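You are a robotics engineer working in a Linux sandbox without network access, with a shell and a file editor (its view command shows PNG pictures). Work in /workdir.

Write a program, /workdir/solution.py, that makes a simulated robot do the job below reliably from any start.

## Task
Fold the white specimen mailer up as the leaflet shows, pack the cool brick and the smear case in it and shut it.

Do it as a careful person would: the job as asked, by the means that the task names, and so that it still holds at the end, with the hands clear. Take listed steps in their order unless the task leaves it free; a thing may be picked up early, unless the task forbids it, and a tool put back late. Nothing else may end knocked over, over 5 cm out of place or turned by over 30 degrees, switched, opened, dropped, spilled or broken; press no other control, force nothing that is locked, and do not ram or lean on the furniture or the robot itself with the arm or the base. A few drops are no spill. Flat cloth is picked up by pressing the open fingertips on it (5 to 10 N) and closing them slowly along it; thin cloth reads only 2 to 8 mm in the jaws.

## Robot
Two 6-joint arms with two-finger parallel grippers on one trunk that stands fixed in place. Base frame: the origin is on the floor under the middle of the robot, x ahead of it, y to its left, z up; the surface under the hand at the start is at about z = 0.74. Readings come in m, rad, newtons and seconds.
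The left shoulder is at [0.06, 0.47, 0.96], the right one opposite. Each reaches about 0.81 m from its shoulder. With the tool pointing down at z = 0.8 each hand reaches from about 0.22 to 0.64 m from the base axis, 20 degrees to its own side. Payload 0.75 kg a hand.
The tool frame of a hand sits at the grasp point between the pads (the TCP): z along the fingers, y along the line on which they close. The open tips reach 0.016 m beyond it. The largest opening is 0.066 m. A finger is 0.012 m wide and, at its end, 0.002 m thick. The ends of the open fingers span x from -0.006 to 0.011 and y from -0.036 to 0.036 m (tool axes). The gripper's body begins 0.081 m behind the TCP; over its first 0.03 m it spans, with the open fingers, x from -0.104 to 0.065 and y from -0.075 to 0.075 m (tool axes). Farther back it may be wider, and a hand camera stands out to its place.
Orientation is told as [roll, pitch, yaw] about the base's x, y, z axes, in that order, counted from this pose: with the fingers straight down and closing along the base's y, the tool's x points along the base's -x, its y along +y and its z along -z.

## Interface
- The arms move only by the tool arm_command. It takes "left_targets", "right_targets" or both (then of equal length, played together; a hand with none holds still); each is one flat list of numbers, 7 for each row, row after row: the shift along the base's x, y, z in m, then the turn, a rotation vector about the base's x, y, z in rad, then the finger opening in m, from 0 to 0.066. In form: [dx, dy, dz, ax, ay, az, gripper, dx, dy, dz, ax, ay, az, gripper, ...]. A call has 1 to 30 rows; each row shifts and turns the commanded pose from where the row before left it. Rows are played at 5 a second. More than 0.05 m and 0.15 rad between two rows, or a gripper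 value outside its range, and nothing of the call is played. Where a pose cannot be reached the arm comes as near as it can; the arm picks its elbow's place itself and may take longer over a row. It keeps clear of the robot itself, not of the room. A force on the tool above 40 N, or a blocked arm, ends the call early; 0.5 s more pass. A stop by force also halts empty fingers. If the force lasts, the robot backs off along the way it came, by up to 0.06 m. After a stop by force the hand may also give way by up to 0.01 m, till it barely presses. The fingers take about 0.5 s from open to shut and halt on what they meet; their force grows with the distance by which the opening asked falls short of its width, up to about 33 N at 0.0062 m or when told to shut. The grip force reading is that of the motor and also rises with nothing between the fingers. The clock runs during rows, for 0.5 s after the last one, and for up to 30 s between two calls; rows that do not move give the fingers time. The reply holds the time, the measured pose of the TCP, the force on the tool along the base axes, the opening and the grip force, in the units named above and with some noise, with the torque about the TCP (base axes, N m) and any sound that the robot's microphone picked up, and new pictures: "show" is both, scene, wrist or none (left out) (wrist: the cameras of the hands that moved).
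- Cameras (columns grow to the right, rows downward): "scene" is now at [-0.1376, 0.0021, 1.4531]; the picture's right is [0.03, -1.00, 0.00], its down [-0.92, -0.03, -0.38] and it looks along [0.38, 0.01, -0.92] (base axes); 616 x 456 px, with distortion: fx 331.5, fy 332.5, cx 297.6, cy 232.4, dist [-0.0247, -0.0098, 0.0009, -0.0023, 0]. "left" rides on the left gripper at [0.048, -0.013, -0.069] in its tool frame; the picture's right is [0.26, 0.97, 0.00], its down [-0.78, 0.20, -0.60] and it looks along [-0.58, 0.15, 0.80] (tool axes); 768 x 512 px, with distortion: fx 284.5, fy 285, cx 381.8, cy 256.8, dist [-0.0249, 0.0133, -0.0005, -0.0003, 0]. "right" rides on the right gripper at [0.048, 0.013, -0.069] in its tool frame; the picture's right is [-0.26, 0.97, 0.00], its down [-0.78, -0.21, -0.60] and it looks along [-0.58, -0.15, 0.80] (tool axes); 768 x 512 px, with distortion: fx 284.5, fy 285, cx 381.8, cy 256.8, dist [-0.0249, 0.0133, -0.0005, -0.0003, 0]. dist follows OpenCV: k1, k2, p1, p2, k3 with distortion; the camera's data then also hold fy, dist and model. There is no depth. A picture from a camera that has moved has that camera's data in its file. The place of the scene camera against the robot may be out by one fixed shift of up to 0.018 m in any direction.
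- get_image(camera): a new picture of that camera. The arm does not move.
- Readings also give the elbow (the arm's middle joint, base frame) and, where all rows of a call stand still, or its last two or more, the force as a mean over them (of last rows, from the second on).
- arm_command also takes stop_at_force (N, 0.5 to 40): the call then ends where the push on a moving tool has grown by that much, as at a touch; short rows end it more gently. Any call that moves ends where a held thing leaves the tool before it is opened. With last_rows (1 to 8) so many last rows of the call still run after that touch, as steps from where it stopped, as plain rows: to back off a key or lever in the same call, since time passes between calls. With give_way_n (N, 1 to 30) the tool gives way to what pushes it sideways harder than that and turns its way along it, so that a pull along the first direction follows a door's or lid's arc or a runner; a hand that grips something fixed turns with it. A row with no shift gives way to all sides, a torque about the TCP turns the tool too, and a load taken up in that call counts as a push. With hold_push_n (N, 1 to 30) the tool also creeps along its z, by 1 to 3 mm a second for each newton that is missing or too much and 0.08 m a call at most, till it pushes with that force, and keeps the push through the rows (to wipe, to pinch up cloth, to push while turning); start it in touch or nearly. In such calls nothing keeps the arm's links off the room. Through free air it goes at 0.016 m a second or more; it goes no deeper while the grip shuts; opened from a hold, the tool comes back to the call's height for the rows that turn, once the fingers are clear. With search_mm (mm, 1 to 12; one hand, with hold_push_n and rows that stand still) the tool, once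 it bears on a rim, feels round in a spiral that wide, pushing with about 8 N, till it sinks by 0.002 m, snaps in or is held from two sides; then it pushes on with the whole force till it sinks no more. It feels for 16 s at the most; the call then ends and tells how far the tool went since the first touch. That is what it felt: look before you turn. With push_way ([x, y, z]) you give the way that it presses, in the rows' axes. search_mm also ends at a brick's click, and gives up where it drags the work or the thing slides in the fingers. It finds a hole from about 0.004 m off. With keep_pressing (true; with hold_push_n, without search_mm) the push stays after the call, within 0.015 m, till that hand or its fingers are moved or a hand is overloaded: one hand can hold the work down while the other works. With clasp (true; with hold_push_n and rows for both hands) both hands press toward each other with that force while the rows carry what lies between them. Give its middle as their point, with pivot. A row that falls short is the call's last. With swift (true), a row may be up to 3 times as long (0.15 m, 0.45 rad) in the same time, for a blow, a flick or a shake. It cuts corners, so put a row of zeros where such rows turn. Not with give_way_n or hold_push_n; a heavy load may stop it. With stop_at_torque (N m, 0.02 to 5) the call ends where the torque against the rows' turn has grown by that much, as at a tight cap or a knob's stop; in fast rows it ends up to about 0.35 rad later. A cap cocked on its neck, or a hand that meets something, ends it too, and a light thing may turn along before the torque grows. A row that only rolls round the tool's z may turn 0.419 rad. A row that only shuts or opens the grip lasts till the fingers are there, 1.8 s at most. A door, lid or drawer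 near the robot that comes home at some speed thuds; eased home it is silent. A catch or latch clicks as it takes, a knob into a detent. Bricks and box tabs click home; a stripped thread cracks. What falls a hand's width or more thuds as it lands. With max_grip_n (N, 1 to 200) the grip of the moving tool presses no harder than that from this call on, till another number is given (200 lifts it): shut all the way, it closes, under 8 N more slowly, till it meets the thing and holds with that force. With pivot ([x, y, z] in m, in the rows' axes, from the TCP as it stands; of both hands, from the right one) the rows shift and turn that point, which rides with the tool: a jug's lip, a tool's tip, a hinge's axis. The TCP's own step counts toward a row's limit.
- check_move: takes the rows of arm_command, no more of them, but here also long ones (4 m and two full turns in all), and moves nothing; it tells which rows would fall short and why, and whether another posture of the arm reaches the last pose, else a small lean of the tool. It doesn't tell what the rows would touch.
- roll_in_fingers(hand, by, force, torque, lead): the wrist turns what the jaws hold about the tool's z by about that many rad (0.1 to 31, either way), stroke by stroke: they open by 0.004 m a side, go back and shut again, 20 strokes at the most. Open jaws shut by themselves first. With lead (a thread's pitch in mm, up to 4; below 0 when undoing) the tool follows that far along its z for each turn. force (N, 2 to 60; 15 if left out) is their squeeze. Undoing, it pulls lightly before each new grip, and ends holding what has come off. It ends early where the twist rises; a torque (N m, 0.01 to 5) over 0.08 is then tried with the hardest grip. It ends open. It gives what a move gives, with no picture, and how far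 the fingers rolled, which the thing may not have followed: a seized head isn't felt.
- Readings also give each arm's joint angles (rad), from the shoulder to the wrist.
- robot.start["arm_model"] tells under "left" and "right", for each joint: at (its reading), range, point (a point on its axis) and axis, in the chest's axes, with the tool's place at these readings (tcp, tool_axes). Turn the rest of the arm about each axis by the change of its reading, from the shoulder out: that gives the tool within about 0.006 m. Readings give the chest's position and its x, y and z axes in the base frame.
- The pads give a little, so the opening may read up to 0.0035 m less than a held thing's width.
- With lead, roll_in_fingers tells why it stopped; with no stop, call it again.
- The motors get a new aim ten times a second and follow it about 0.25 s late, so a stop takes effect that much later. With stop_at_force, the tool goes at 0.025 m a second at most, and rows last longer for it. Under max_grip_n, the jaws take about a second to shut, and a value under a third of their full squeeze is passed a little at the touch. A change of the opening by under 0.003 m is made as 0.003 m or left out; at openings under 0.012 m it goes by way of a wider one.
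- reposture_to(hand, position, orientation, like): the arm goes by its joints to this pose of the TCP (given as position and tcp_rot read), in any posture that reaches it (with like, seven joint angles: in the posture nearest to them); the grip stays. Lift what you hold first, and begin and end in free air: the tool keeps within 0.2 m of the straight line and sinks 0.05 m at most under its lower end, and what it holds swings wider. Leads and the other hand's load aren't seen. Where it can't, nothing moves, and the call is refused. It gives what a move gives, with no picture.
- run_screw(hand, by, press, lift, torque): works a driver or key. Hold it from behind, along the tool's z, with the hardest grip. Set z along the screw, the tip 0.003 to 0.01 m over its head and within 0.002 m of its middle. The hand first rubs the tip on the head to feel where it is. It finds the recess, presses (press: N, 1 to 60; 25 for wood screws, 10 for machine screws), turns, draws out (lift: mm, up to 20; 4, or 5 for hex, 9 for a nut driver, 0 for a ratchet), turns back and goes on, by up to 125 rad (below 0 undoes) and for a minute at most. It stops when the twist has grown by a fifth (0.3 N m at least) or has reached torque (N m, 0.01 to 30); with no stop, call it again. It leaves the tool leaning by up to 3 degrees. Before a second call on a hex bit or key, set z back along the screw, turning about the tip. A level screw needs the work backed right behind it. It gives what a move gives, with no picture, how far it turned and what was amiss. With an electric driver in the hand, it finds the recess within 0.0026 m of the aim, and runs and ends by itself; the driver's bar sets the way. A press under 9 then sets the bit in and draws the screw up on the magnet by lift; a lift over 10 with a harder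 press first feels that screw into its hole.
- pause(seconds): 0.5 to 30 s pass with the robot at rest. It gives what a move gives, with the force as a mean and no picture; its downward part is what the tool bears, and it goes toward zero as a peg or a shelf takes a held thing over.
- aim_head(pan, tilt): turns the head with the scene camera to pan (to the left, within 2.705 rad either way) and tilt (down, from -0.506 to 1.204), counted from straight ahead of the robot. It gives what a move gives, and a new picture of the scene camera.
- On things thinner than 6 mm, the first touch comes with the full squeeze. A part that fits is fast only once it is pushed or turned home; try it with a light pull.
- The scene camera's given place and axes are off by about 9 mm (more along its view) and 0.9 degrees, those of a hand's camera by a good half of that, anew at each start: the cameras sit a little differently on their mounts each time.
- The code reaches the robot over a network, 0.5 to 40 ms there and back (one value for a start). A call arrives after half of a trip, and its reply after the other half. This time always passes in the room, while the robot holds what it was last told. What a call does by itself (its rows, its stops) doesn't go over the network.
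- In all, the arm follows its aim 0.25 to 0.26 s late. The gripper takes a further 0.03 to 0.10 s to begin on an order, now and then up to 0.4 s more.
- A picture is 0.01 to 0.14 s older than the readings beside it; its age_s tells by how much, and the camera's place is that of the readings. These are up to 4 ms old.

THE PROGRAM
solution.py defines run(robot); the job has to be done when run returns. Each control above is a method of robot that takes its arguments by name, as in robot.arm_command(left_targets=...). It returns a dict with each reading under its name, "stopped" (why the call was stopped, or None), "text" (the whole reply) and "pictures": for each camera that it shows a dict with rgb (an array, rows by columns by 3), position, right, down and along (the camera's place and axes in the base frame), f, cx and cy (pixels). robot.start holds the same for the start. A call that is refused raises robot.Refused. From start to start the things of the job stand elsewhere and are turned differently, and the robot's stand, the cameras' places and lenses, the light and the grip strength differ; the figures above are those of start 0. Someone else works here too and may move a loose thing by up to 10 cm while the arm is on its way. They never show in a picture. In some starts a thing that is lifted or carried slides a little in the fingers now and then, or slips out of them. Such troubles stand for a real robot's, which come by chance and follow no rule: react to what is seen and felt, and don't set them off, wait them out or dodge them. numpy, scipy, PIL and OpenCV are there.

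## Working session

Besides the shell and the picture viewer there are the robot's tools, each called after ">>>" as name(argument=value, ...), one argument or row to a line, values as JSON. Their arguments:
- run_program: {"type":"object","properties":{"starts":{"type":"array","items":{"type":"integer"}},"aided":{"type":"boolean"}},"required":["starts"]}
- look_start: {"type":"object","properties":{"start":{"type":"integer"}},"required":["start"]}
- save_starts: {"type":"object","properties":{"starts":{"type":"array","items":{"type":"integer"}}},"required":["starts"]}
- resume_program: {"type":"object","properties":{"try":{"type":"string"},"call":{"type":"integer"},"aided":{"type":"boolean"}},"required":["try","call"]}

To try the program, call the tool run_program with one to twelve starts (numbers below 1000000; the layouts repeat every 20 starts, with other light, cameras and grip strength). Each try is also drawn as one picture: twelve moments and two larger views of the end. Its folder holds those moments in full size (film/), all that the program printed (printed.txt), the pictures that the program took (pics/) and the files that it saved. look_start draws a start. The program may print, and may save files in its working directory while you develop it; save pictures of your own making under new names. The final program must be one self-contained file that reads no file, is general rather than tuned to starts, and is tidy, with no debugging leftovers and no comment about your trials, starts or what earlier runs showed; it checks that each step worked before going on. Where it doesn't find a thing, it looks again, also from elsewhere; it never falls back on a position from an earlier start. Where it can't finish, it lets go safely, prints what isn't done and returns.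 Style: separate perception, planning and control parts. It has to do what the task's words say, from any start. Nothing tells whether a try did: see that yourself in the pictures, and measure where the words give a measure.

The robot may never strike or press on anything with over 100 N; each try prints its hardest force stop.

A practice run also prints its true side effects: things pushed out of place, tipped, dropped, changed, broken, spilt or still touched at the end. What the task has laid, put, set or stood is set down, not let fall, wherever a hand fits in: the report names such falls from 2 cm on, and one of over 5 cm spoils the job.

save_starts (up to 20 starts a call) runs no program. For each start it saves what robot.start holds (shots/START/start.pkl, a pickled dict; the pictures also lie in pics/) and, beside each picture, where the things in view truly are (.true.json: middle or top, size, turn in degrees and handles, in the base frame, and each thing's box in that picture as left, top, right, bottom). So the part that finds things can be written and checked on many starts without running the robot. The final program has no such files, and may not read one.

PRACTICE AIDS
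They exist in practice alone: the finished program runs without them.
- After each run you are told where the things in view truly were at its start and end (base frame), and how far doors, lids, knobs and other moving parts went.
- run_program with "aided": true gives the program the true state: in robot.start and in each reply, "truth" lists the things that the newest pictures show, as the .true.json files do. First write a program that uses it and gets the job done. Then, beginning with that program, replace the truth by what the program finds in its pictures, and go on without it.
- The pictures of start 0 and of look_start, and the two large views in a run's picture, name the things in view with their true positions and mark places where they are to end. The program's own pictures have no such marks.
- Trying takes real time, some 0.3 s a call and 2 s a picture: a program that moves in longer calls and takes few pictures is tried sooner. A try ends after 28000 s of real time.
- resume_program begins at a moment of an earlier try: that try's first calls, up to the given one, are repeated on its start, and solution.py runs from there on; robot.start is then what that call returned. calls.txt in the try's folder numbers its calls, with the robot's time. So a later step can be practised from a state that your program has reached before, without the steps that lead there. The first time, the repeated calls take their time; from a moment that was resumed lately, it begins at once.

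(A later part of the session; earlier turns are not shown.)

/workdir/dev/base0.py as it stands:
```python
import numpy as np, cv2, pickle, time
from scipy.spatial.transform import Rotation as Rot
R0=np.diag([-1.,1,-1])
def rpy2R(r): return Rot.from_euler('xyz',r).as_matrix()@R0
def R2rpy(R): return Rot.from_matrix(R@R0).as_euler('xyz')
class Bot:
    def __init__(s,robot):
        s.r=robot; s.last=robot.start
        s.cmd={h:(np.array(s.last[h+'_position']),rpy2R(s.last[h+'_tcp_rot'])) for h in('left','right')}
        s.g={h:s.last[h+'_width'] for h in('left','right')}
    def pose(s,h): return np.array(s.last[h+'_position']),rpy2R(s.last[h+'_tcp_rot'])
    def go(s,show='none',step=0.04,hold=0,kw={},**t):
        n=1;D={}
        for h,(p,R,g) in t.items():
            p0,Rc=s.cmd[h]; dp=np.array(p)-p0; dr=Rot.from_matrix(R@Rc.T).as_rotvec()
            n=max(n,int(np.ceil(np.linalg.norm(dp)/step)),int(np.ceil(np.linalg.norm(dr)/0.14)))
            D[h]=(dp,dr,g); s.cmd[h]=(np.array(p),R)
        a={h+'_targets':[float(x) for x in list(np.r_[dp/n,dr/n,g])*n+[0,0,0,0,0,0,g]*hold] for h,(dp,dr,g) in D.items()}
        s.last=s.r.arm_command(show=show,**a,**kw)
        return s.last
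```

```bash
cd /workdir; ls -R runs/002_start3; cat runs/002_start3/calls.txt; cut -c1-300 runs/002_start3/printed.txt
```

```text
runs/002_start3:
calls.txt
film
film.png
pics
printed.txt
solution.py

runs/002_start3/film:
00_0s.png
01_2s.png
02_3s.png
03_3s.png
04_5s.png
05_6s.png
06_8s.png
07_10s.png
08_11s.png
09_11s.png
10_13s.png
11_13s.png

runs/002_start3/pics:
000_left.json
000_left.png
000_right.json
000_right.png
000_scene.json
000_scene.png
001_left.json
001_left.png
001_right.json
001_right.png
001_scene.json
001_scene.png
002_right.json
002_right.png
002_scene.json
002_scene.png
003_right.json
003_right.png
003_scene.json
003_scene.png
004_right.json
004_right.png
004_scene.json
004_scene.png
005_right.json
005_right.png
005_scene.json
005_scene.png
006_right.json
006_right.png
006_scene.json
006_scene.png
007_right.json
007_right.png
007_scene.json
007_scene.png
008_right.json
008_right.png
008_scene.json
008_scene.png
1 2.2 s arm_command
2 3.3 s arm_command
3 4.7 s arm_command
4 6.2 s arm_command
5 8.5 s arm_command
6 9.8 s arm_command
7 11.4 s arm_command
8 13.3 s arm_command
[{'name': 'white specimen mailer', 'centre': [0.325, -0.107, 0.741], 'size': [0.196, 0.113, 0.003], 'yaw': -93.0, 'tilt': 0, 'foot_top_z': [0.74, 0.743]}, {'name': 'cool brick', 'centre': [0.267, 0.186, 0.748], 'size': [0.1, 0.052, 0.016], 'yaw': -101.0, 'tilt': 0, 'foot_top_z': [0.74, 0.756]}, {'na
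time_s: 2.2
left_position: [0.35, 0.3012, 1.0031]
left_tcp_rot: [-0.004, 0.012, 0.003]
left_contact_force: [3.2, -1.6, 1.2]
left_torque: [0.1, 0.1, 0.0]
left_width: 0.066
left_grip_force: 0.1
left_joint angles: [0.522, -0.054, 0.0, 1.826, 0.009, 1.379, 0.522]
left_elbow: [0.098, 0.4478, 1.263]
right_position: [0.4174, -0.1527, 0.9764]
right_tcp_rot: [-0.007, -0.892, 0.005]
right_contact_force: [-0.6, -3.3, -0.1]
right_torque: [0.07, 0.01, 0.01]
right_width: 0.066
right_grip_force: 0.0
right_joint angles: [1.005, 0.182, 0.0, 1.885, -1.075, 0.845, 1.665]
right_elbow: [0.1199, -0.375, 1.2438]
left joints allow a turn about the tool's z of: [3.491, -2.443]
right joints allow a turn about the tool's z of: [1.396, -4.712]
chest position: [0.0, -0.0002, 0.96]
chest axes: [[1.0, 0.0, 0.0], [0.0, 1.0, 0.0], [0.0, 0.0, 1.0]]
head pan, tilt: [-0.166, 1.051]
time_s: 3.3
left_position: [0.3493, 0.3011, 1.0025]
left_tcp_rot: [-0.004, 0.012, 0.002]
left_contact_force: [4.7, -2.0, 1.2]
left_torque: [0.07, 0.11, 0.02]
left_width: 0.066
left_grip_force: 0.1
left_joint angles: [0.522, -0.054, 0.0, 1.829, 0.01, 1.377, 0.522]
left_elbow: [0.0969, 0.4489, 1.2631]
right_position: [0.5176, -0.1233, 0.9257]
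right_tcp_rot: [-0.018, -0.705, 0.014]
right_contact_force: [-3.9, -3.9, -0.5]
right_torque: [0.08, -0.05, 0.02]
right_width: 0.066
right_grip_force: 0.0
right_joint angles: [0.815, 0.518, 0.0, 1.438, -0.724, 0.805, 1.22]
right_elbow: [0.1979, -0.3238, 1.191]
right joints allow a turn about the tool's z of: [1.745, -4.189]
chest position: [0.0, -0.0002, 0.96]
chest axes: [[1.0, 0.0, 0.0], [0.0, 1.0, 0.0], [0.0, 0.0, 1.0]]
head pan, tilt: [-0.166, 1.051]
time_s: 4.7
left_position: [0.3492, 0.3011, 1.0025]
left_tcp_rot: [-0.004, 0.012, 0.002]
left_contact_force: [3.2, -2.5, 1.0]
left_torque: [0.07, 0.11, 0.03]
left_width: 0.066
left_grip_force: 0.1
left_joint angles: [0.522, -0.054, 0.0, 1.829, 0.01, 1.377, 0.52]
left_elbow: [0.0969, 0.4489, 1.2631]
right_position: [0.5177, -0.0229, 0.8542]
right_tcp_rot: [-0.017, -0.702, 0.018]
right_contact_force: [-5.2, -5.4, 0.7]
right_torque: [0.03, -0.06, 0.07]
right_width: 0.066
right_grip_force: 0.1
right_joint angles: [0.939, 0.895, 0.0, 0.997, -0.714, 0.93, 1.272]
right_elbow: [0.22, -0.2509, 1.1008]
right joints allow a turn about the tool's z of: [1.745, -4.189]
chest position: [0.0, -0.0002, 0.96]
chest axes: [[1.0, 0.0, 0.0], [0.0, 1.0, 0.0], [0.0, 0.0, 1.0]]
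head pan, tilt: [-0.166, 1.051]
time_s: 6.2
left_position: [0.3492, 0.3011, 1.0025]
left_tcp_rot: [-0.005, 0.012, 0.002]
left_contact_force: [3.6, -3.1, 0.4]
left_torque: [0.1, 0.11, 0.01]
left_width: 0.066
left_grip_force: 0.0
left_joint angles: [0.522, -0.054, 0.0, 1.829, 0.01, 1.377, 0.52]
left_elbow: [0.0969, 0.4489, 1.2631]
right_position: [0.5182, -0.2022, 0.8477]
right_tcp_rot: [-0.021, -0.689, 0.008]
right_contact_force: [4.0, 4.0, -2.1]
right_torque: [-0.02, 0.04, -0.08]
right_width: 0.066
right_grip_force: 0.2
right_joint angles: [0.686, 0.504, 0.0, 1.759, -0.967, 0.527, 1.457]
right_elbow: [0.213, -0.3451, 1.194]
right joints allow a turn about the tool's z of: [1.571, -4.538]
chest position: [0.0, -0.0002, 0.96]
chest axes: [[1.0, 0.0, 0.0], [0.0, 1.0, 0.0], [0.0, 0.0, 1.0]]
head pan, tilt: [-0.166, 1.051]
time_s: 8.5
left_position: [0.3492, 0.3011, 1.0025]
left_tcp_rot: [-0.005, 0.012, 0.002]
left_contact_force: [4.3, -3.4, 0.9]
left_torque: [0.1, 0.1, 0.0]
left_width: 0.066
left_grip_force: 0.1
left_joint angles: [0.522, -0.054, 0.0, 1.829, 0.01, 1.377, 0.52]
left_elbow: [0.0969, 0.4489, 1.2631]
right_position: [0.3495, -0.1028, 0.9476]
right_tcp_rot: [-0.012, 0.288, -0.007]
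right_contact_force: [-5.3, -3.8, -0.8]
right_torque: [0.08, -0.09, -0.05]
right_width: 0.066
right_grip_force: 0.1
right_joint angles: [0.817, 0.559, 0.0, 1.157, 0.202, 1.632, 0.813]
right_elbow: [0.2029, -0.3169, 1.1828]
right joints allow a turn about the tool's z of: [2.094, -3.84]
chest position: [0.0, -0.0002, 0.96]
chest axes: [[1.0, 0.0, 0.0], [0.0, 1.0, 0.0], [0.0, 0.0, 1.0]]
head pan, tilt: [-0.166, 1.051]
time_s: 9.8
left_position: [0.3492, 0.3011, 1.0025]
left_tcp_rot: [-0.005, 0.012, 0.002]
left_contact_force: [4.4, -2.1, 1.4]
left_torque: [0.1, 0.11, 0.02]
left_width: 0.066
left_grip_force: 0.0
left_joint angles: [0.522, -0.054, 0.0, 1.829, 0.01, 1.377, 0.52]
left_elbow: [0.0969, 0.4489, 1.2631]
right_position: [0.2795, -0.1025, 0.8439]
right_tcp_rot: [-0.021, 0.3, -0.004]
right_contact_force: [3.1, 3.5, -1.7]
right_torque: [-0.06, -0.02, 0.02]
right_width: 0.066
right_grip_force: 0.1
right_joint angles: [0.927, 0.541, 0.0, 1.562, 0.239, 1.248, 0.827]
right_elbow: [0.1831, -0.3061, 1.1869]
right joints allow a turn about the tool's z of: [2.094, -3.84]
chest position: [0.0, -0.0002, 0.96]
chest axes: [[1.0, 0.0, 0.0], [0.0, 1.0, 0.0], [0.0, 0.0, 1.0]]
head pan, tilt: [-0.166, 1.051]
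time_s: 11.4
left_position: [0.3492, 0.3011, 1.0025]
left_tcp_rot: [-0.005, 0.012, 0.002]
left_contact_force: [3.6, -2.0, 0.7]
left_torque: [0.09, 0.1, 0.0]
left_width: 0.066
left_grip_force: 0.1
left_joint angles: [0.522, -0.054, 0.0, 1.829, 0.01, 1.377, 0.52]
left_elbow: [0.0969, 0.4489, 1.2631]
right_position: [0.2474, -0.2498, 0.7796]
right_tcp_rot: [-0.002, 0.012, 0.496]
right_contact_force: [1.3, 2.1, -3.4]
right_torque: [0.02, 0.02, -0.03]
right_width: 0.066
right_grip_force: 0.0
right_joint angles: [0.864, 0.258, 0.0, 2.332, 0.003, 0.564, 0.363]
right_elbow: [0.147, -0.368, 1.235]
right joints allow a turn about the tool's z of: [2.618, -3.316]
chest position: [0.0, -0.0002, 0.96]
chest axes: [[1.0, 0.0, 0.0], [0.0, 1.0, 0.0], [0.0, 0.0, 1.0]]
head pan, tilt: [-0.166, 1.051]
time_s: 13.3
left_position: [0.3492, 0.3011, 1.0025]
left_tcp_rot: [-0.005, 0.012, 0.002]
left_contact_force: [4.2, -2.8, 1.6]
left_mean force: [3.79, -2.27, 1.01]
left_torque: [0.07, 0.11, -0.05]
left_width: 0.066
left_grip_force: 0.0
left_joint angles: [0.522, -0.054, 0.0, 1.829, 0.01, 1.377, 0.52]
left_elbow: [0.0969, 0.4489, 1.2631]
right_position: [0.2473, -0.2507, 0.7795]
right_tcp_rot: [-0.002, 0.003, 0.503]
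right_contact_force: [1.2, 2.1, -2.7]
right_mean force: [1.68, 2.04, -2.58]
right_torque: [0.07, 0.0, 0.0]
right_width: 0.0
right_grip_force: 23.3
right_joint angles: [0.864, 0.255, 0.0, 2.34, 0.0, 0.552, 0.36]
right_elbow: [0.147, -0.3689, 1.2351]
right joints allow a turn about the tool's z of: [2.618, -3.316]
chest position: [0.0, -0.0002, 0.96]
chest axes: [[1.0, 0.0, 0.0], [0.0, 1.0, 0.0], [0.0, 0.0, 1.0]]
head pan, tilt: [-0.166, 1.051]
dict_keys(['stopped', 'text', 'time_s', 'left_position', 'left_tcp_rot', 'left_contact_force', 'left_mean force', 'left_torque', 'left_width', 'left_grip_force', 'left_joint angles', 'left_elbow', 'right_position', 'right_tcp_rot', 'right_contact_force', 'right_mean force', 'right_torque', 'right_wi
[{'name': 'white specimen mailer', 'centre': [0.325, -0.107, 0.741], 'size': [0.196, 0.113, 0.003], 'yaw': -93.0, 'tilt': 0, 'foot_top_z': [0.74, 0.743]}, {'name': 'cool brick', 'centre': [0.267, 0.186, 0.748], 'size': [0.1, 0.052, 0.016], 'yaw': -101.0, 'tilt': 0, 'foot_top_z': [0.74, 0.756]}, {'na
```

View /workdir/runs/002_start3/film.png

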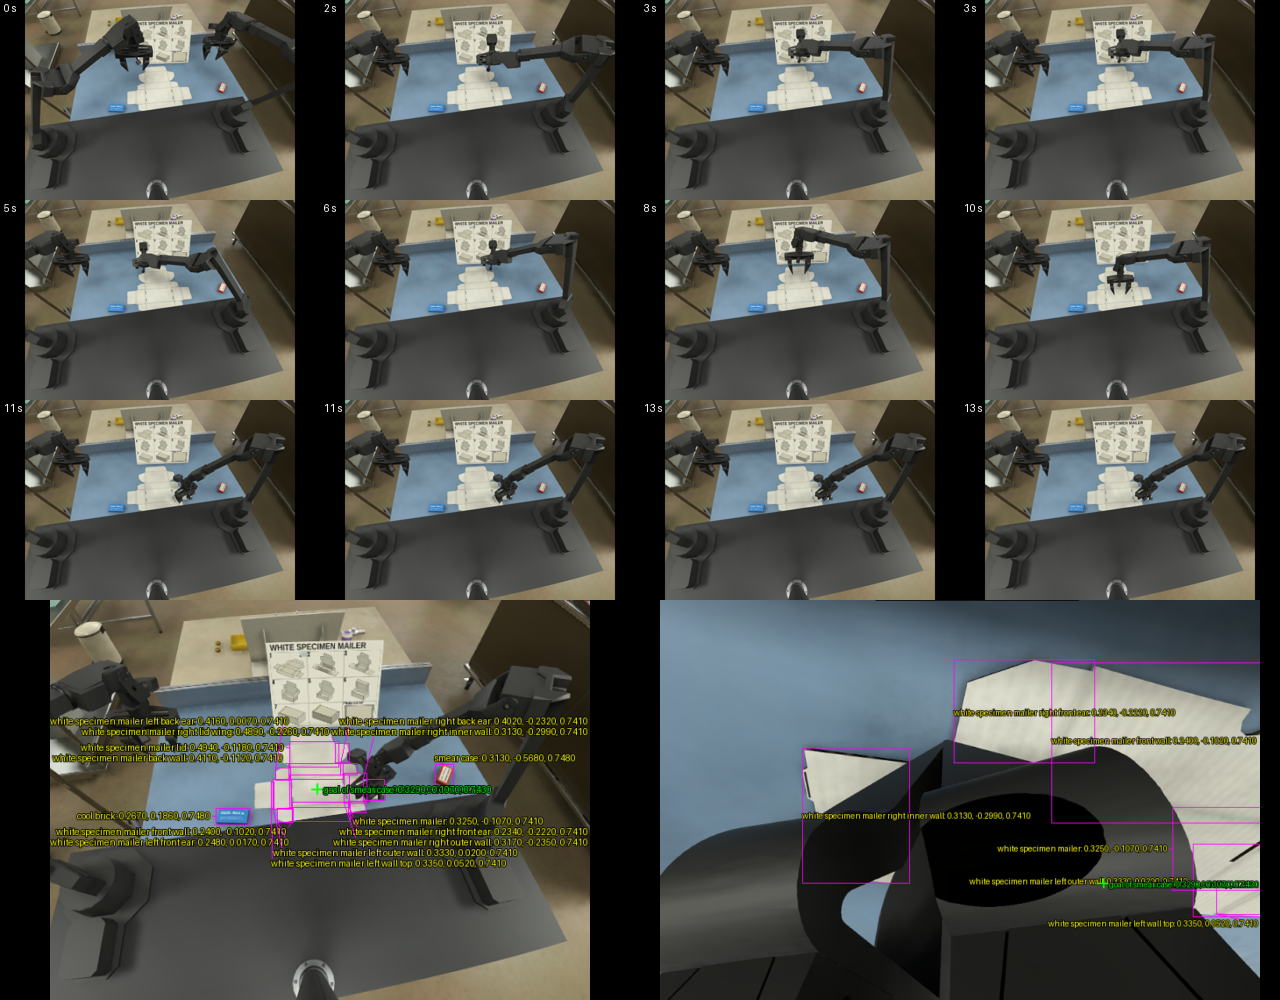

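```bash
cd /workdir/runs/002_start3/pics; python3 -c "
import cv2,numpy as np
r=lambda n: cv2.rotate(cv2.imread(n),cv2.ROTATE_180)
cv2.imwrite('/tmp/a.png',np.vstack([np.hstack([r('001_right.png'),r('002_right.png')]),np.hstack([r('003_right.png'),r('004_right.png')])]))
cv2.imwrite('/tmp/b.png',np.vstack([np.hstack([r('005_right.png'),r('006_right.png')]),np.hstack([r('007_right.png'),r('008_right.png')])]))
"
```

```text
(no output)
```

View /tmp/a.png

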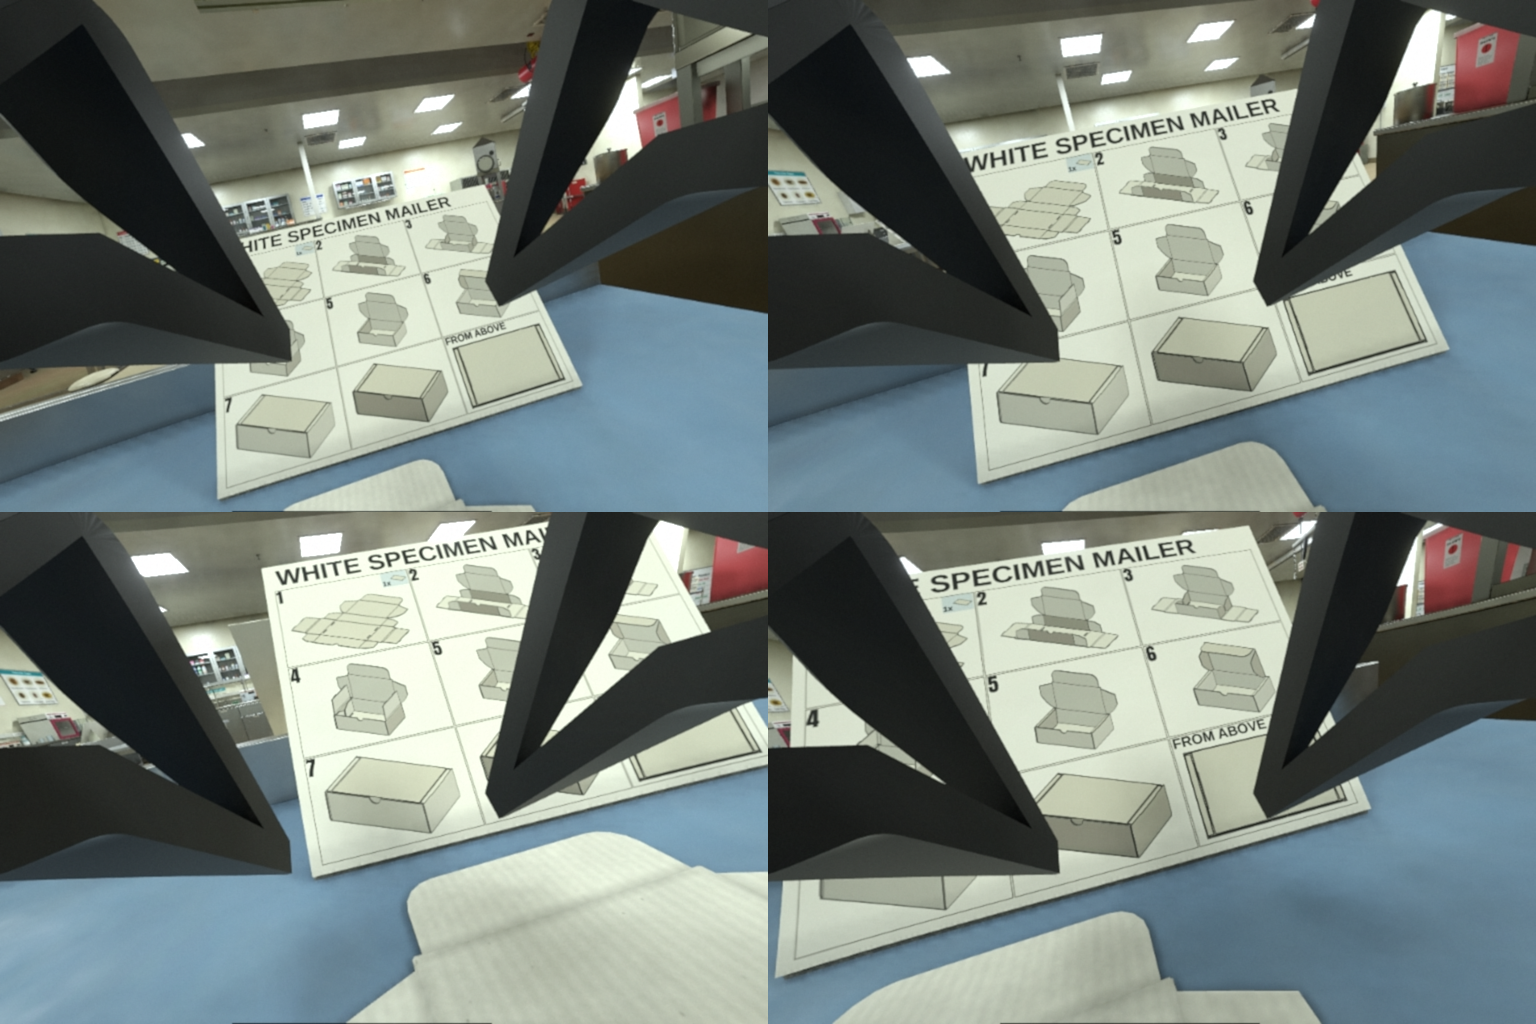

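View /tmp/b.png

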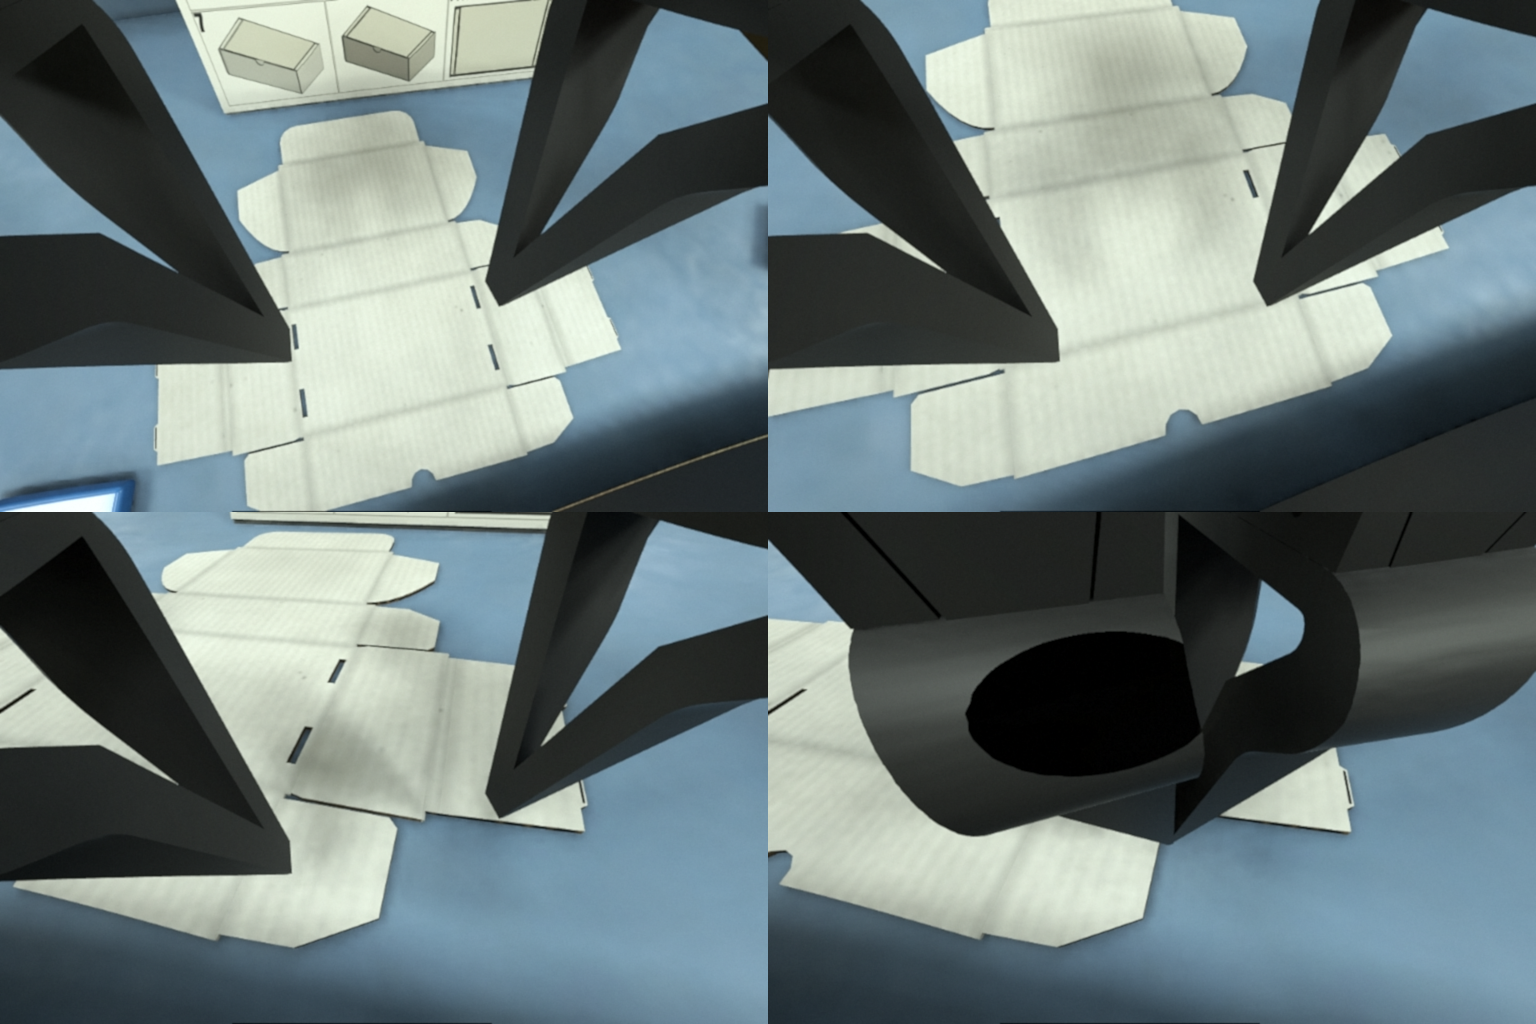

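```bash
cd /workdir/runs/002_start3/pics; python3 -c "
import cv2,numpy as np
r=lambda n: cv2.rotate(cv2.imread(n),cv2.ROTATE_180)
a=r('004_right.png')[20:360,190:560]; b=r('003_right.png')[20:360,250:620]
cv2.imwrite('/tmp/a.png',cv2.resize(np.hstack([b,a]),None,fx=2.6,fy=2.6,interpolation=cv2.INTER_CUBIC))
"
cd /workdir; cat > /tmp/g.py <<'E'
import json,glob,cv2,numpy as np,collections
acc=collections.defaultdict(list)
for s in range(20):
    th={}
    for c in ['scene','left','right']:
        for t in json.load(open(f'shots/{s}/pics/000_{c}.true.json'))['things']: th[t['name']]=t
    m=th['white specimen mailer']; c=np.array(m['centre']); 
    # refine yaw
    if 'white specimen mailer lid' in th:
        d=np.array(th['white specimen mailer lid']['centre'])-c; y=np.arctan2(d[1],d[0])
    else: y=np.radians(m['yaw']+90)
    R=np.array([[np.cos(y),np.sin(y),0],[-np.sin(y),np.cos(y),0],[0,0,1]])
    for n,t in th.items():
        if 'pivot' in t:
            acc[n].append(np.r_[R@(np.array(t['centre'])-c),R@(np.array(t['pivot'])-c),R@(np.array(t.get('handles',[c])[0])-c),R@np.array(t['axis'])/1000])
np.set_printoptions(precision=1,suppress=True,linewidth=200)
for n,a in sorted(acc.items()): print(n[22:].ljust(18),len(a),np.mean(a,0)*1000,np.std(a,0).max()*1000)
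E
python3 /tmp/g.py
```

```text
back wall          16 [85.6 -0.   0.  56.5  0.   0.   0.   0.   0.   0.  -1.   0. ] 0.5301833250791272
front wall         16 [-85.3  -0.1   0.  -56.5  -0.2   0.    0.    0.    0.    0.    1.    0. ] 0.6220275631549055
left back ear      17 [ 84.1 119.7   0.   86.2  94.8   0.   80.2 139.3   0.    1.   -0.    0. ] 0.9541076266769659
left front ear     16 [-84.2 119.7   0.  -86.3  94.9   0.  -80.3 139.4   0.    1.   -0.    0. ] 0.7471160429798503
left inner wall    18 [ -0.  191.6   0.    0.  163.1   0.   -0.  212.4   0.    1.   -0.    0. ] 1.236460830385379
left lid wing      8 [170.2 108.6   0.  167.6  87.2   0.  181.9 128.2   0.    1.    0.    0. ] 0.5594864868692356
left outer wall    18 [ -0.1 127.4   0.   -0.1  98.2   0.    0.    0.    0.    1.   -0.    0. ] 0.8026253064206343
left wall top      18 [ -0.2 159.8   0.   -0.1 156.4   0.    0.    0.    0.    1.   -0.    0. ] 1.0114284041673136
lid                7 [169.4   0.    0.  114.4  -0.1   0.    0.    0.    0.    0.   -1.    0. ] 0.49127425726865687
right back ear     17 [  84.2 -120.     0.    86.1  -94.9    0.    80.1 -139.6    0.    -1.     0.     0. ] 0.7380035055992146
right front ear    15 [ -84.  -120.     0.   -86.2  -95.     0.   -80.2 -139.5    0.    -1.    -0.     0. ] 0.7602151790003254
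right inner wall   18 [  -0.1 -191.7    0.     0.1 -163.2    0.    -0.2 -212.3    0.    -1.     0.     0. ] 1.2310583941447435
right lid wing     16 [ 170.3 -108.5    0.   167.7  -87.1    0.   181.9 -128.1    0.    -1.     0.     0. ] 1.0007889724283987
right outer wall   18 [  -0.1 -127.7    0.    -0.1  -98.4    0.     0.     0.     0.    -1.     0.     0. ] 0.6624400547626315
right wall top     18 [  -0.2 -159.9    0.    -0.  -156.3    0.     0.     0.     0.    -1.     0.     0. ] 0.8744814707003912
tuck flap          4 [249.7  -0.1   0.  224.4   0.    0.  267.4   0.2   0.    0.   -1.    0. ] 0.8483333323045225
```

View /tmp/a.png

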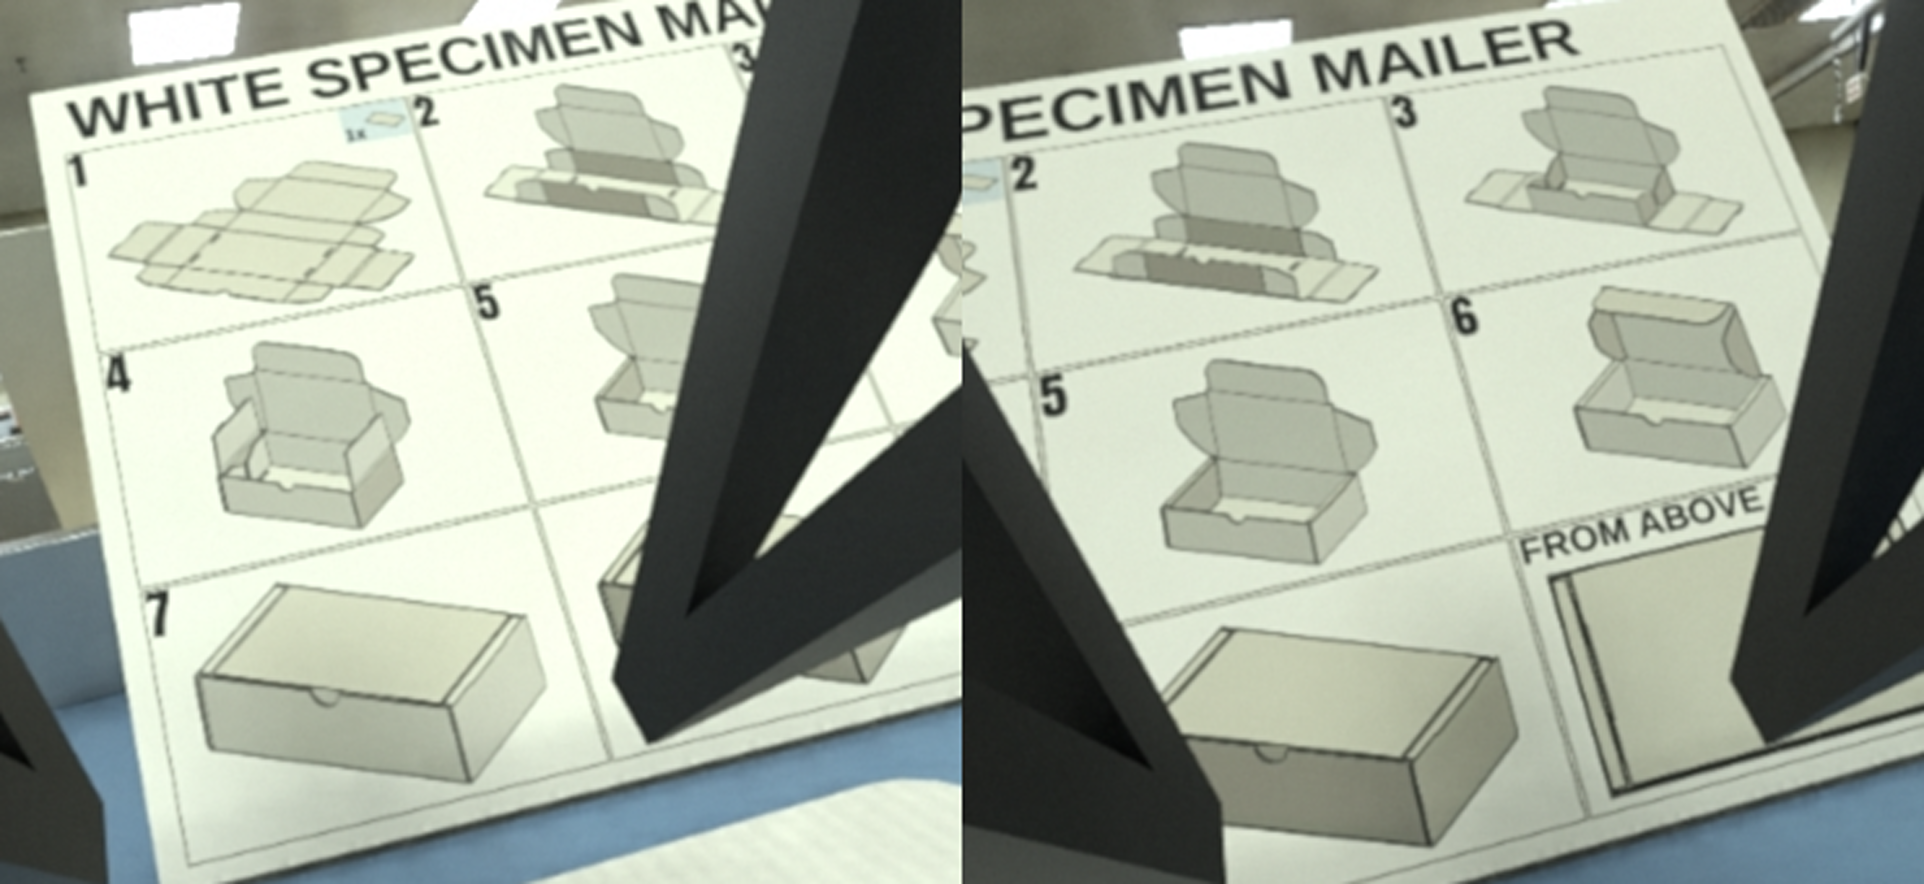

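```bash
cd /workdir; pip list 2>/dev/null | head -40; cat dev/base0.py > solution.py; cat >> solution.py <<'E'
def run(robot):
    b=Bot(robot)
    log=[robot.start]
    rng=np.random.default_rng(0)
    park={'left':([0.3,0.42,1.0],rpy2R([0,0,0]),0.066),'right':([0.3,-0.42,1.0],rpy2R([0,0,0]),0.066)}
    b.go(**park)
    for h,s in (('right',-1),('left',1)):
        P=[(0.36,0.0,1.0,0,0.35,0),(0.42,0.0,0.92,0,0.45,0),(0.3,0.0,0.9,0,0.3,0),(0.3,0.0,0.82,0,0.0,0),(0.35,0.12,0.92,0,0.4,-1.57),(0.35,0.2,0.85,0,0,-1.57),
           (0.35,0.15,0.85,-0.5,0,-1.57),(0.45,0.12,0.88,0,0,-2.0),(0.3,0.12,0.88,0,0,-0.8),(0.4,-0.05,0.88,0,0,1.0),(0.4,0.0,0.88,-0.6,0,0),(0.5,0.05,0.88,0,0,-2.8),(0.36,0.0,1.0,0,0.35,0)]
        for x,y,z,r,p,yw in P:
            rr=b.go(**{h:([x,y*s,z],rpy2R([r*s,p,yw*s]),0.066)},show='wrist',hold=2); log.append(rr)
            print(h,rr['stopped'],rr[h+'_position'],rr[h+'_tcp_rot'],rr[h+'_contact_force'])
        for g in (0.045,0.025,0.0):
            rr=b.go(**{h:(b.cmd[h][0],b.cmd[h][1],g)},show='wrist',hold=3); log.append(rr)
        rr=b.go(**{h:park[h]}); print(len(rr.get('truth',[])))
    pickle.dump(log,open('log.pkl','wb'))
E
```

```text
(no output)
```

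>>> run_program(
  starts=[18,12],
  aided=true,
)

```text
start 18: the program ran to its end; ended at 88 s after 35 calls; force stops 0; side effects: none; picture: runs/003_start18/film.png
truly, at the start (base frame, m): white specimen mailer middle [0.352, 0.012, 0.741], turned -95.0 degrees; cool brick middle [0.354, 0.312, 0.748], turned -92.0 degrees; white specimen mailer inside top [0.356, 0.012, 0.743], turned -95.0 degrees; smear case middle [0.352, -0.381, 0.748], turned -63.0 degrees; white specimen mailer right inner wall middle [0.335, -0.179, 0.741], turned to 0.0 degrees (shut 90.0, open 0.0); white specimen mailer right back ear middle [0.426, -0.114, 0.741], turned to 0.0 degrees (shut 90.0, open 0.0); white specimen mailer right wall top middle [0.338, -0.147, 0.741], turned to 0.0 degrees (shut 90.0, open 0.0); white specimen mailer right lid wing middle [0.512, -0.111, 0.741], turned to 0.0 degrees (shut 90.0, open 0.0); white specimen mailer right outer wall middle [0.341, -0.115, 0.741], turned to -0.0 degrees (shut 90.0, open 0.0); white specimen mailer left outer wall middle [0.364, 0.139, 0.741], turned to -0.0 degrees (shut 90.0, open 0.0); white specimen mailer left wall top middle [0.367, 0.172, 0.741], turned to 0.0 degrees (shut 90.0, open 0.0); white specimen mailer left front ear middle [0.279, 0.139, 0.741], turned to -0.0 degrees (shut 90.0, open 0.0); white specimen mailer left inner wall middle [0.37, 0.203, 0.741], turned to 0.0 degrees (shut 90.0, open 0.0); white specimen mailer left back ear middle [0.447, 0.124, 0.741], turned to 0.0 degrees (shut 90.0, open 0.0); white specimen mailer right front ear middle [0.258, -0.099, 0.741], turned to -0.0 degrees (shut 90.0, open 0.0); white specimen mailer front wall middle [0.268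, 0.02, 0.741], turned to 0.0 degrees (shut 90.0, open 0.0)
truly, at the end (base frame, m): white specimen mailer middle [0.352, 0.012, 0.741], turned -95.0 degrees; cool brick middle [0.354, 0.312, 0.748], turned -92.0 degrees; white specimen mailer inside top [0.356, 0.012, 0.743], turned -95.0 degrees; smear case middle [0.352, -0.381, 0.748], turned -63.0 degrees; white specimen mailer right inner wall middle [0.335, -0.179, 0.741], turned to 0.0 degrees (shut 90.0, open 0.0); white specimen mailer left inner wall middle [0.37, 0.203, 0.741], turned to 0.0 degrees (shut 90.0, open 0.0)
truly, parts that move: white specimen mailer right inner wall turns from 90 (shut) to 0 (open) degrees: 0 at the start, 0 to 0 on the way, 0 at the end; white specimen mailer right back ear turns from 90 (shut) to 0 (open) degrees: 0 at the start, 0 to 0 on the way, 0 at the end; white specimen mailer right wall top turns from 90 (shut) to 0 (open) degrees: 0 at the start, 0 to 0 on the way, 0 at the end; white specimen mailer right lid wing turns from 90 (shut) to 0 (open) degrees: 0 at the start, 0 to 0 on the way, 0 at the end; white specimen mailer right outer wall turns from 90 (shut) to 0 (open) degrees: -0 at the start, -0 to -0 on the way, -0 at the end; white specimen mailer left outer wall turns from 90 (shut) to 0 (open) degrees: -0 at the start, -0 to -0 on the way, -0 at the end; white specimen mailer left wall top turns from 90 (shut) to 0 (open) degrees: 0 at the start, 0 to 0 on the way, 0 at the end; white specimen mailer left front ear turns from 90 (shut) to 0 (open) degrees: -0 at the start, -0 to -0 on the way, -0 at the end
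right None [0.3556, -0.0392, 1.0002] [-0.007, 0.309, -0.007] [-2.0, -1.8, -0.2]
right None [0.3665, -0.0407, 0.9828] [-0.002, 0.325, -0.009] [1.1, 0.8, 0.7]
right None [0.2471, -0.0399, 0.9536] [-0.023, 0.186, -0.002] [3.8, 7.0, 0.5]
right None [0.2475, -0.0429, 0.8769] [-0.016, -0.12, 0.007] [0.9, 5.1, -0.7]
right None [0.2949, -0.1613, 0.9717] [0.037, 0.305, 1.58] [0.5, 1.0, -2.0]
right None [0.295, -0.2402, 0.9113] [0.028, -0.108, 1.571] [4.2, 2.2, -0.8]
right None [0.2944, -0.1939, 0.9119] [0.518, -0.1, 1.515] [-3.2, -2.3, -0.7]
right None [0.3959, -0.1649, 0.9412] [0.036, -0.124, 1.992] [-3.0, -1.7, 0.6]
right None [0.2482, -0.16, 0.9409] [0.009, -0.101, 0.801] [2.3, 5.5, 0.2]
right None [0.3463, 0.0082, 0.9402] [-0.003, -0.143, -0.988] [-4.8, -8.4, -1.6]
right None [0.3464, -0.0413, 0.9314] [0.585, -0.089, -0.07] [4.0, 4.1, -0.5]
right None [0.4485, -0.0936, 0.9393] [0.028, -0.145, 2.792] [-0.2, -0.1, 0.9]
right None [0.3106, -0.0392, 1.053] [-0.019, 0.236, -0.002] [1.6, 2.2, -0.2]
10
left None [0.3542, 0.0377, 0.9984] [0.004, 0.314, 0.002] [-2.7, 3.0, 0.2]
left None [0.3629, 0.0397, 0.9888] [0.0, 0.323, 0.007] [-2.1, 2.3, 0.5]
left None [0.2389, 0.0387, 0.9597] [0.019, 0.183, -0.002] [2.0, -6.9, 0.5]
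left None [0.2387, 0.0426, 0.8847] [0.015, -0.115, -0.008] [1.5, -4.8, -0.3]
left None [0.2887, 0.1596, 0.9801] [-0.037, 0.293, -1.573] [0.6, -0.8, -1.8]
left None [0.2899, 0.241, 0.9188] [-0.033, -0.113, -1.571] [3.2, -2.9, 0.3]
left None [0.289, 0.1916, 0.9212] [-0.524, -0.103, -1.506] [-3.2, 2.9, -1.5]
left None [0.3864, 0.163, 0.9491] [-0.037, -0.129, -1.993] [-2.8, 3.1, 0.2]
left None [0.239, 0.162, 0.9472] [-0.011, -0.112, -0.803] [2.6, -4.0, 0.2]
left None [0.3379, -0.0106, 0.9482] [0.003, -0.143, 0.993] [-3.5, 8.1, -1.6]
left None [0.3393, 0.0403, 0.9393] [-0.588, -0.087, 0.073] [3.9, -3.6, -1.4]
left None [0.4404, 0.091, 0.9495] [-0.03, -0.146, -2.793] [-7.0, 5.0, -1.9]
left None [0.3017, 0.0381, 1.0638] [0.011, 0.229, 0.002] [-1.9, 2.4, -2.5]
6

start 12: the program ran to its end; ended at 88 s after 35 calls; force stops 0; side effects: none; picture: runs/003_start12/film.png
truly, at the start (base frame, m): white specimen mailer middle [0.336, 0.004, 0.741], turned -88.0 degrees; cool brick middle [0.305, 0.377, 0.748], turned -115.0 degrees; white specimen mailer inside top [0.34, 0.004, 0.743], turned -88.0 degrees; smear case middle [0.434, -0.285, 0.748], turned 118.0 degrees; white specimen mailer left inner wall middle [0.328, 0.195, 0.741], turned to 0.0 degrees (shut 90.0, open 0.0); white specimen mailer left wall top middle [0.329, 0.164, 0.741], turned to 0.0 degrees (shut 90.0, open 0.0); white specimen mailer left outer wall middle [0.331, 0.131, 0.741], turned to -0.0 degrees (shut 90.0, open 0.0); white specimen mailer left back ear middle [0.415, 0.127, 0.741], turned to 0.0 degrees (shut 90.0, open 0.0); white specimen mailer left front ear middle [0.247, 0.12, 0.741], turned to -0.0 degrees (shut 90.0, open 0.0); white specimen mailer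 left lid wing middle [0.502, 0.119, 0.741], turned to 0.0 degrees (shut 90.0, open 0.0); white specimen mailer right front ear middle [0.257, -0.119, 0.741], turned to -0.0 degrees (shut 90.0, open 0.0); white specimen mailer back wall middle [0.421, 0.007, 0.741], turned to -0.0 degrees (shut 90.0, open 0.0); white specimen mailer right outer wall middle [0.341, -0.123, 0.741], turned to -0.0 degrees (shut 90.0, open 0.0); white specimen mailer front wall middle [0.251, 0.0, 0.741], turned to 0.0 degrees (shut 90.0, open 0.0); white specimen mailer right wall top middle [0.342, -0.156, 0.741], turned to 0.0 degrees (shut 90.0, open 0.0); white specimen mailer right inner wall middle [0.344, -0.188, 0.741], turned to 0.0 degrees (shut 90.0, open 0.0)
truly, at the end (base frame, m): white specimen mailer middle [0.336, 0.004, 0.741], turned -88.0 degrees; cool brick middle [0.305, 0.377, 0.748], turned -115.0 degrees; white specimen mailer inside top [0.34, 0.004, 0.743], turned -88.0 degrees; smear case middle [0.434, -0.285, 0.748], turned 118.0 degrees; white specimen mailer left inner wall middle [0.328, 0.195, 0.741], turned to 0.0 degrees (shut 90.0, open 0.0); white specimen mailer right inner wall middle [0.344, -0.188, 0.741], turned to 0.0 degrees (shut 90.0, open 0.0)
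truly, parts that move: white specimen mailer left inner wall turns from 90 (shut) to 0 (open) degrees: 0 at the start, 0 to 0 on the way, 0 at the end; white specimen mailer left wall top turns from 90 (shut) to 0 (open) degrees: 0 at the start, 0 to 0 on the way, 0 at the end; white specimen mailer left outer wall turns from 90 (shut) to 0 (open) degrees: -0 at the start, -0 to -0 on the way, -0 at the end; white specimen mailer left back ear turns from 90 (shut) to 0 (open) degrees: 0 at the start, 0 to 0 on the way, 0 at the end; white specimen mailer left front ear turns from 90 (shut) to 0 (open) degrees: -0 at the start, -0 to -0 on the way, -0 at the end; white specimen mailer left lid wing turns from 90 (shut) to 0 (open) degrees: 0 at the start, 0 to 0 on the way, 0 at the end; white specimen mailer right front ear turns from 90 (shut) to 0 (open) degrees: -0 at the start, -0 to -0 on the way, -0 at the end; white specimen mailer back wall turns from 90 (shut) to 0 (open) degrees: -0 at the start, -0 to -0 on the way, -0 at the end
right None [0.3542, -0.0365, 0.9986] [0.001, 0.316, -0.005] [-0.1, -0.1, -0.3]
right None [0.3576, -0.0378, 0.9918] [0.0, 0.328, -0.003] [0.7, 1.7, 0.2]
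right None [0.2375, -0.0393, 0.9649] [-0.018, 0.18, 0.0] [3.3, 6.0, 0.2]
right None [0.2357, -0.0402, 0.8903] [-0.005, -0.122, 0.005] [1.5, 3.6, 0.5]
right None [0.2849, -0.1581, 0.9854] [0.044, 0.295, 1.576] [0.1, 0.4, -1.7]
right None [0.2873, -0.2387, 0.923] [0.032, -0.116, 1.573] [2.5, 2.7, 0.1]
right None [0.2852, -0.1903, 0.9241] [0.527, -0.106, 1.508] [-2.5, -2.1, -0.2]
right None [0.3846, -0.1619, 0.9527] [0.038, -0.129, 1.993] [-3.5, -2.6, -0.2]
right None [0.236, -0.1574, 0.951] [0.007, -0.108, 0.807] [1.5, 4.4, 0.3]
right None [0.3355, 0.0111, 0.9491] [0.0, -0.147, -0.99] [-4.2, -8.4, -1.8]
right None [0.3358, -0.0396, 0.9416] [0.586, -0.092, -0.072] [2.3, 3.5, -0.1]
right None [0.4374, -0.0911, 0.9504] [0.035, -0.147, 2.796] [-5.7, -4.5, -1.3]
right None [0.2997, -0.0372, 1.0676] [-0.005, 0.229, 0.0] [-3.2, -3.8, -2.8]
11
left None [0.3583, 0.04, 0.9992] [0.005, 0.31, 0.01] [-1.4, 1.6, 0.0]
left None [0.3626, 0.04, 0.9855] [0.012, 0.323, 0.01] [-2.7, 0.4, 0.1]
left None [0.241, 0.0394, 0.9604] [0.019, 0.182, 0.0] [2.7, -7.1, -0.2]
left None [0.2396, 0.0412, 0.8879] [0.009, -0.127, -0.002] [1.1, -3.2, 0.1]
left None [0.289, 0.1605, 0.982] [-0.035, 0.288, -1.571] [-0.5, -0.2, -1.8]
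left None [0.2919, 0.2411, 0.9228] [-0.026, -0.119, -1.573] [3.8, -3.6, -1.0]
left None [0.2887, 0.1933, 0.922] [-0.524, -0.107, -1.501] [-3.7, 2.7, -0.3]
left None [0.3868, 0.1647, 0.9513] [-0.033, -0.132, -1.993] [-4.0, 3.3, -0.4]
left None [0.2413, 0.1596, 0.949] [-0.003, -0.117, -0.803] [2.4, -4.3, 0.3]
left None [0.3386, -0.0099, 0.9484] [0.009, -0.147, 0.987] [-4.4, 7.7, -2.3]
left None [0.34, 0.0415, 0.941] [-0.585, -0.092, 0.075] [3.7, -4.4, 0.0]
left None [0.441, 0.0935, 0.9475] [-0.03, -0.152, -2.793] [-6.0, 6.4, -1.4]
left None [0.3038, 0.0389, 1.0576] [0.025, 0.234, 0.007] [3.6, -5.8, 1.3]
6
```

```bash
cd /workdir; ls runs/003_start18 runs/003_start12; cat > dev/cam0.py <<'E'
import numpy as np, cv2
def camR(p): return np.array([p['right'],p['down'],p['along']],float)
def project(p,X,R=None,t=None):
    R=camR(p) if R is None else R; t=np.asarray(p['position']) if t is None else t
    c=(X-t)@R.T; z=np.maximum(c[...,2],1e-3); x=c[...,0]/z; y=c[...,1]/z
    k1,k2,p1,p2,k3=p['dist']; r2=np.minimum(x*x+y*y,4); d=1+k1*r2+k2*r2*r2+k3*r2**3
    xd=x*d+2*p1*x*y+p2*(r2+2*x*x); yd=y*d+p1*(r2+2*y*y)+2*p2*x*y
    return np.stack([p['f']*xd+p['cx'],p['fy']*yd+p['cy']],-1)
def rectify(p,c,yaw,z=0.743,res=0.0005,ur=(-0.14,0.3),vr=(-0.25,0.25),R=None,t=None):
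    u=np.arange(ur[1],ur[0],-res); v=np.arange(vr[1],vr[0],-res)
    U,V=np.meshgrid(u,v,indexing='ij')
    X=np.stack([c[0]+U*np.cos(yaw)-V*np.sin(yaw),c[1]+U*np.sin(yaw)+V*np.cos(yaw),np.full_like(U,z)],-1)
    m=project(p,X,R,t).astype(np.float32)
    return cv2.remap(p['rgb'],m[...,0],m[...,1],cv2.INTER_CUBIC)
E
python3 - <<'E'
import sys; sys.path.insert(0,'dev')
from cam0 import *
import pickle
log=pickle.load(open('runs/003_start18/log.pkl','rb'))
ims=[]
for r in log[1:]:
    for c,p in r['pictures'].items():
        ims.append(cv2.resize(rectify(p,(0.352,0.012),np.radians(-5))[...,::-1],None,fx=0.24,fy=0.24,interpolation=cv2.INTER_AREA))
print(len(ims))
cv2.imwrite('/tmp/a.png',np.vstack([np.hstack(ims[i*8:i*8+8]) for i in range(4)]))
E
```

```text
runs/003_start12:
calls.txt
film
film.png
log.pkl
pics
printed.txt
solution.py

runs/003_start18:
calls.txt
film
film.png
log.pkl
pics
printed.txt
solution.py
32
```

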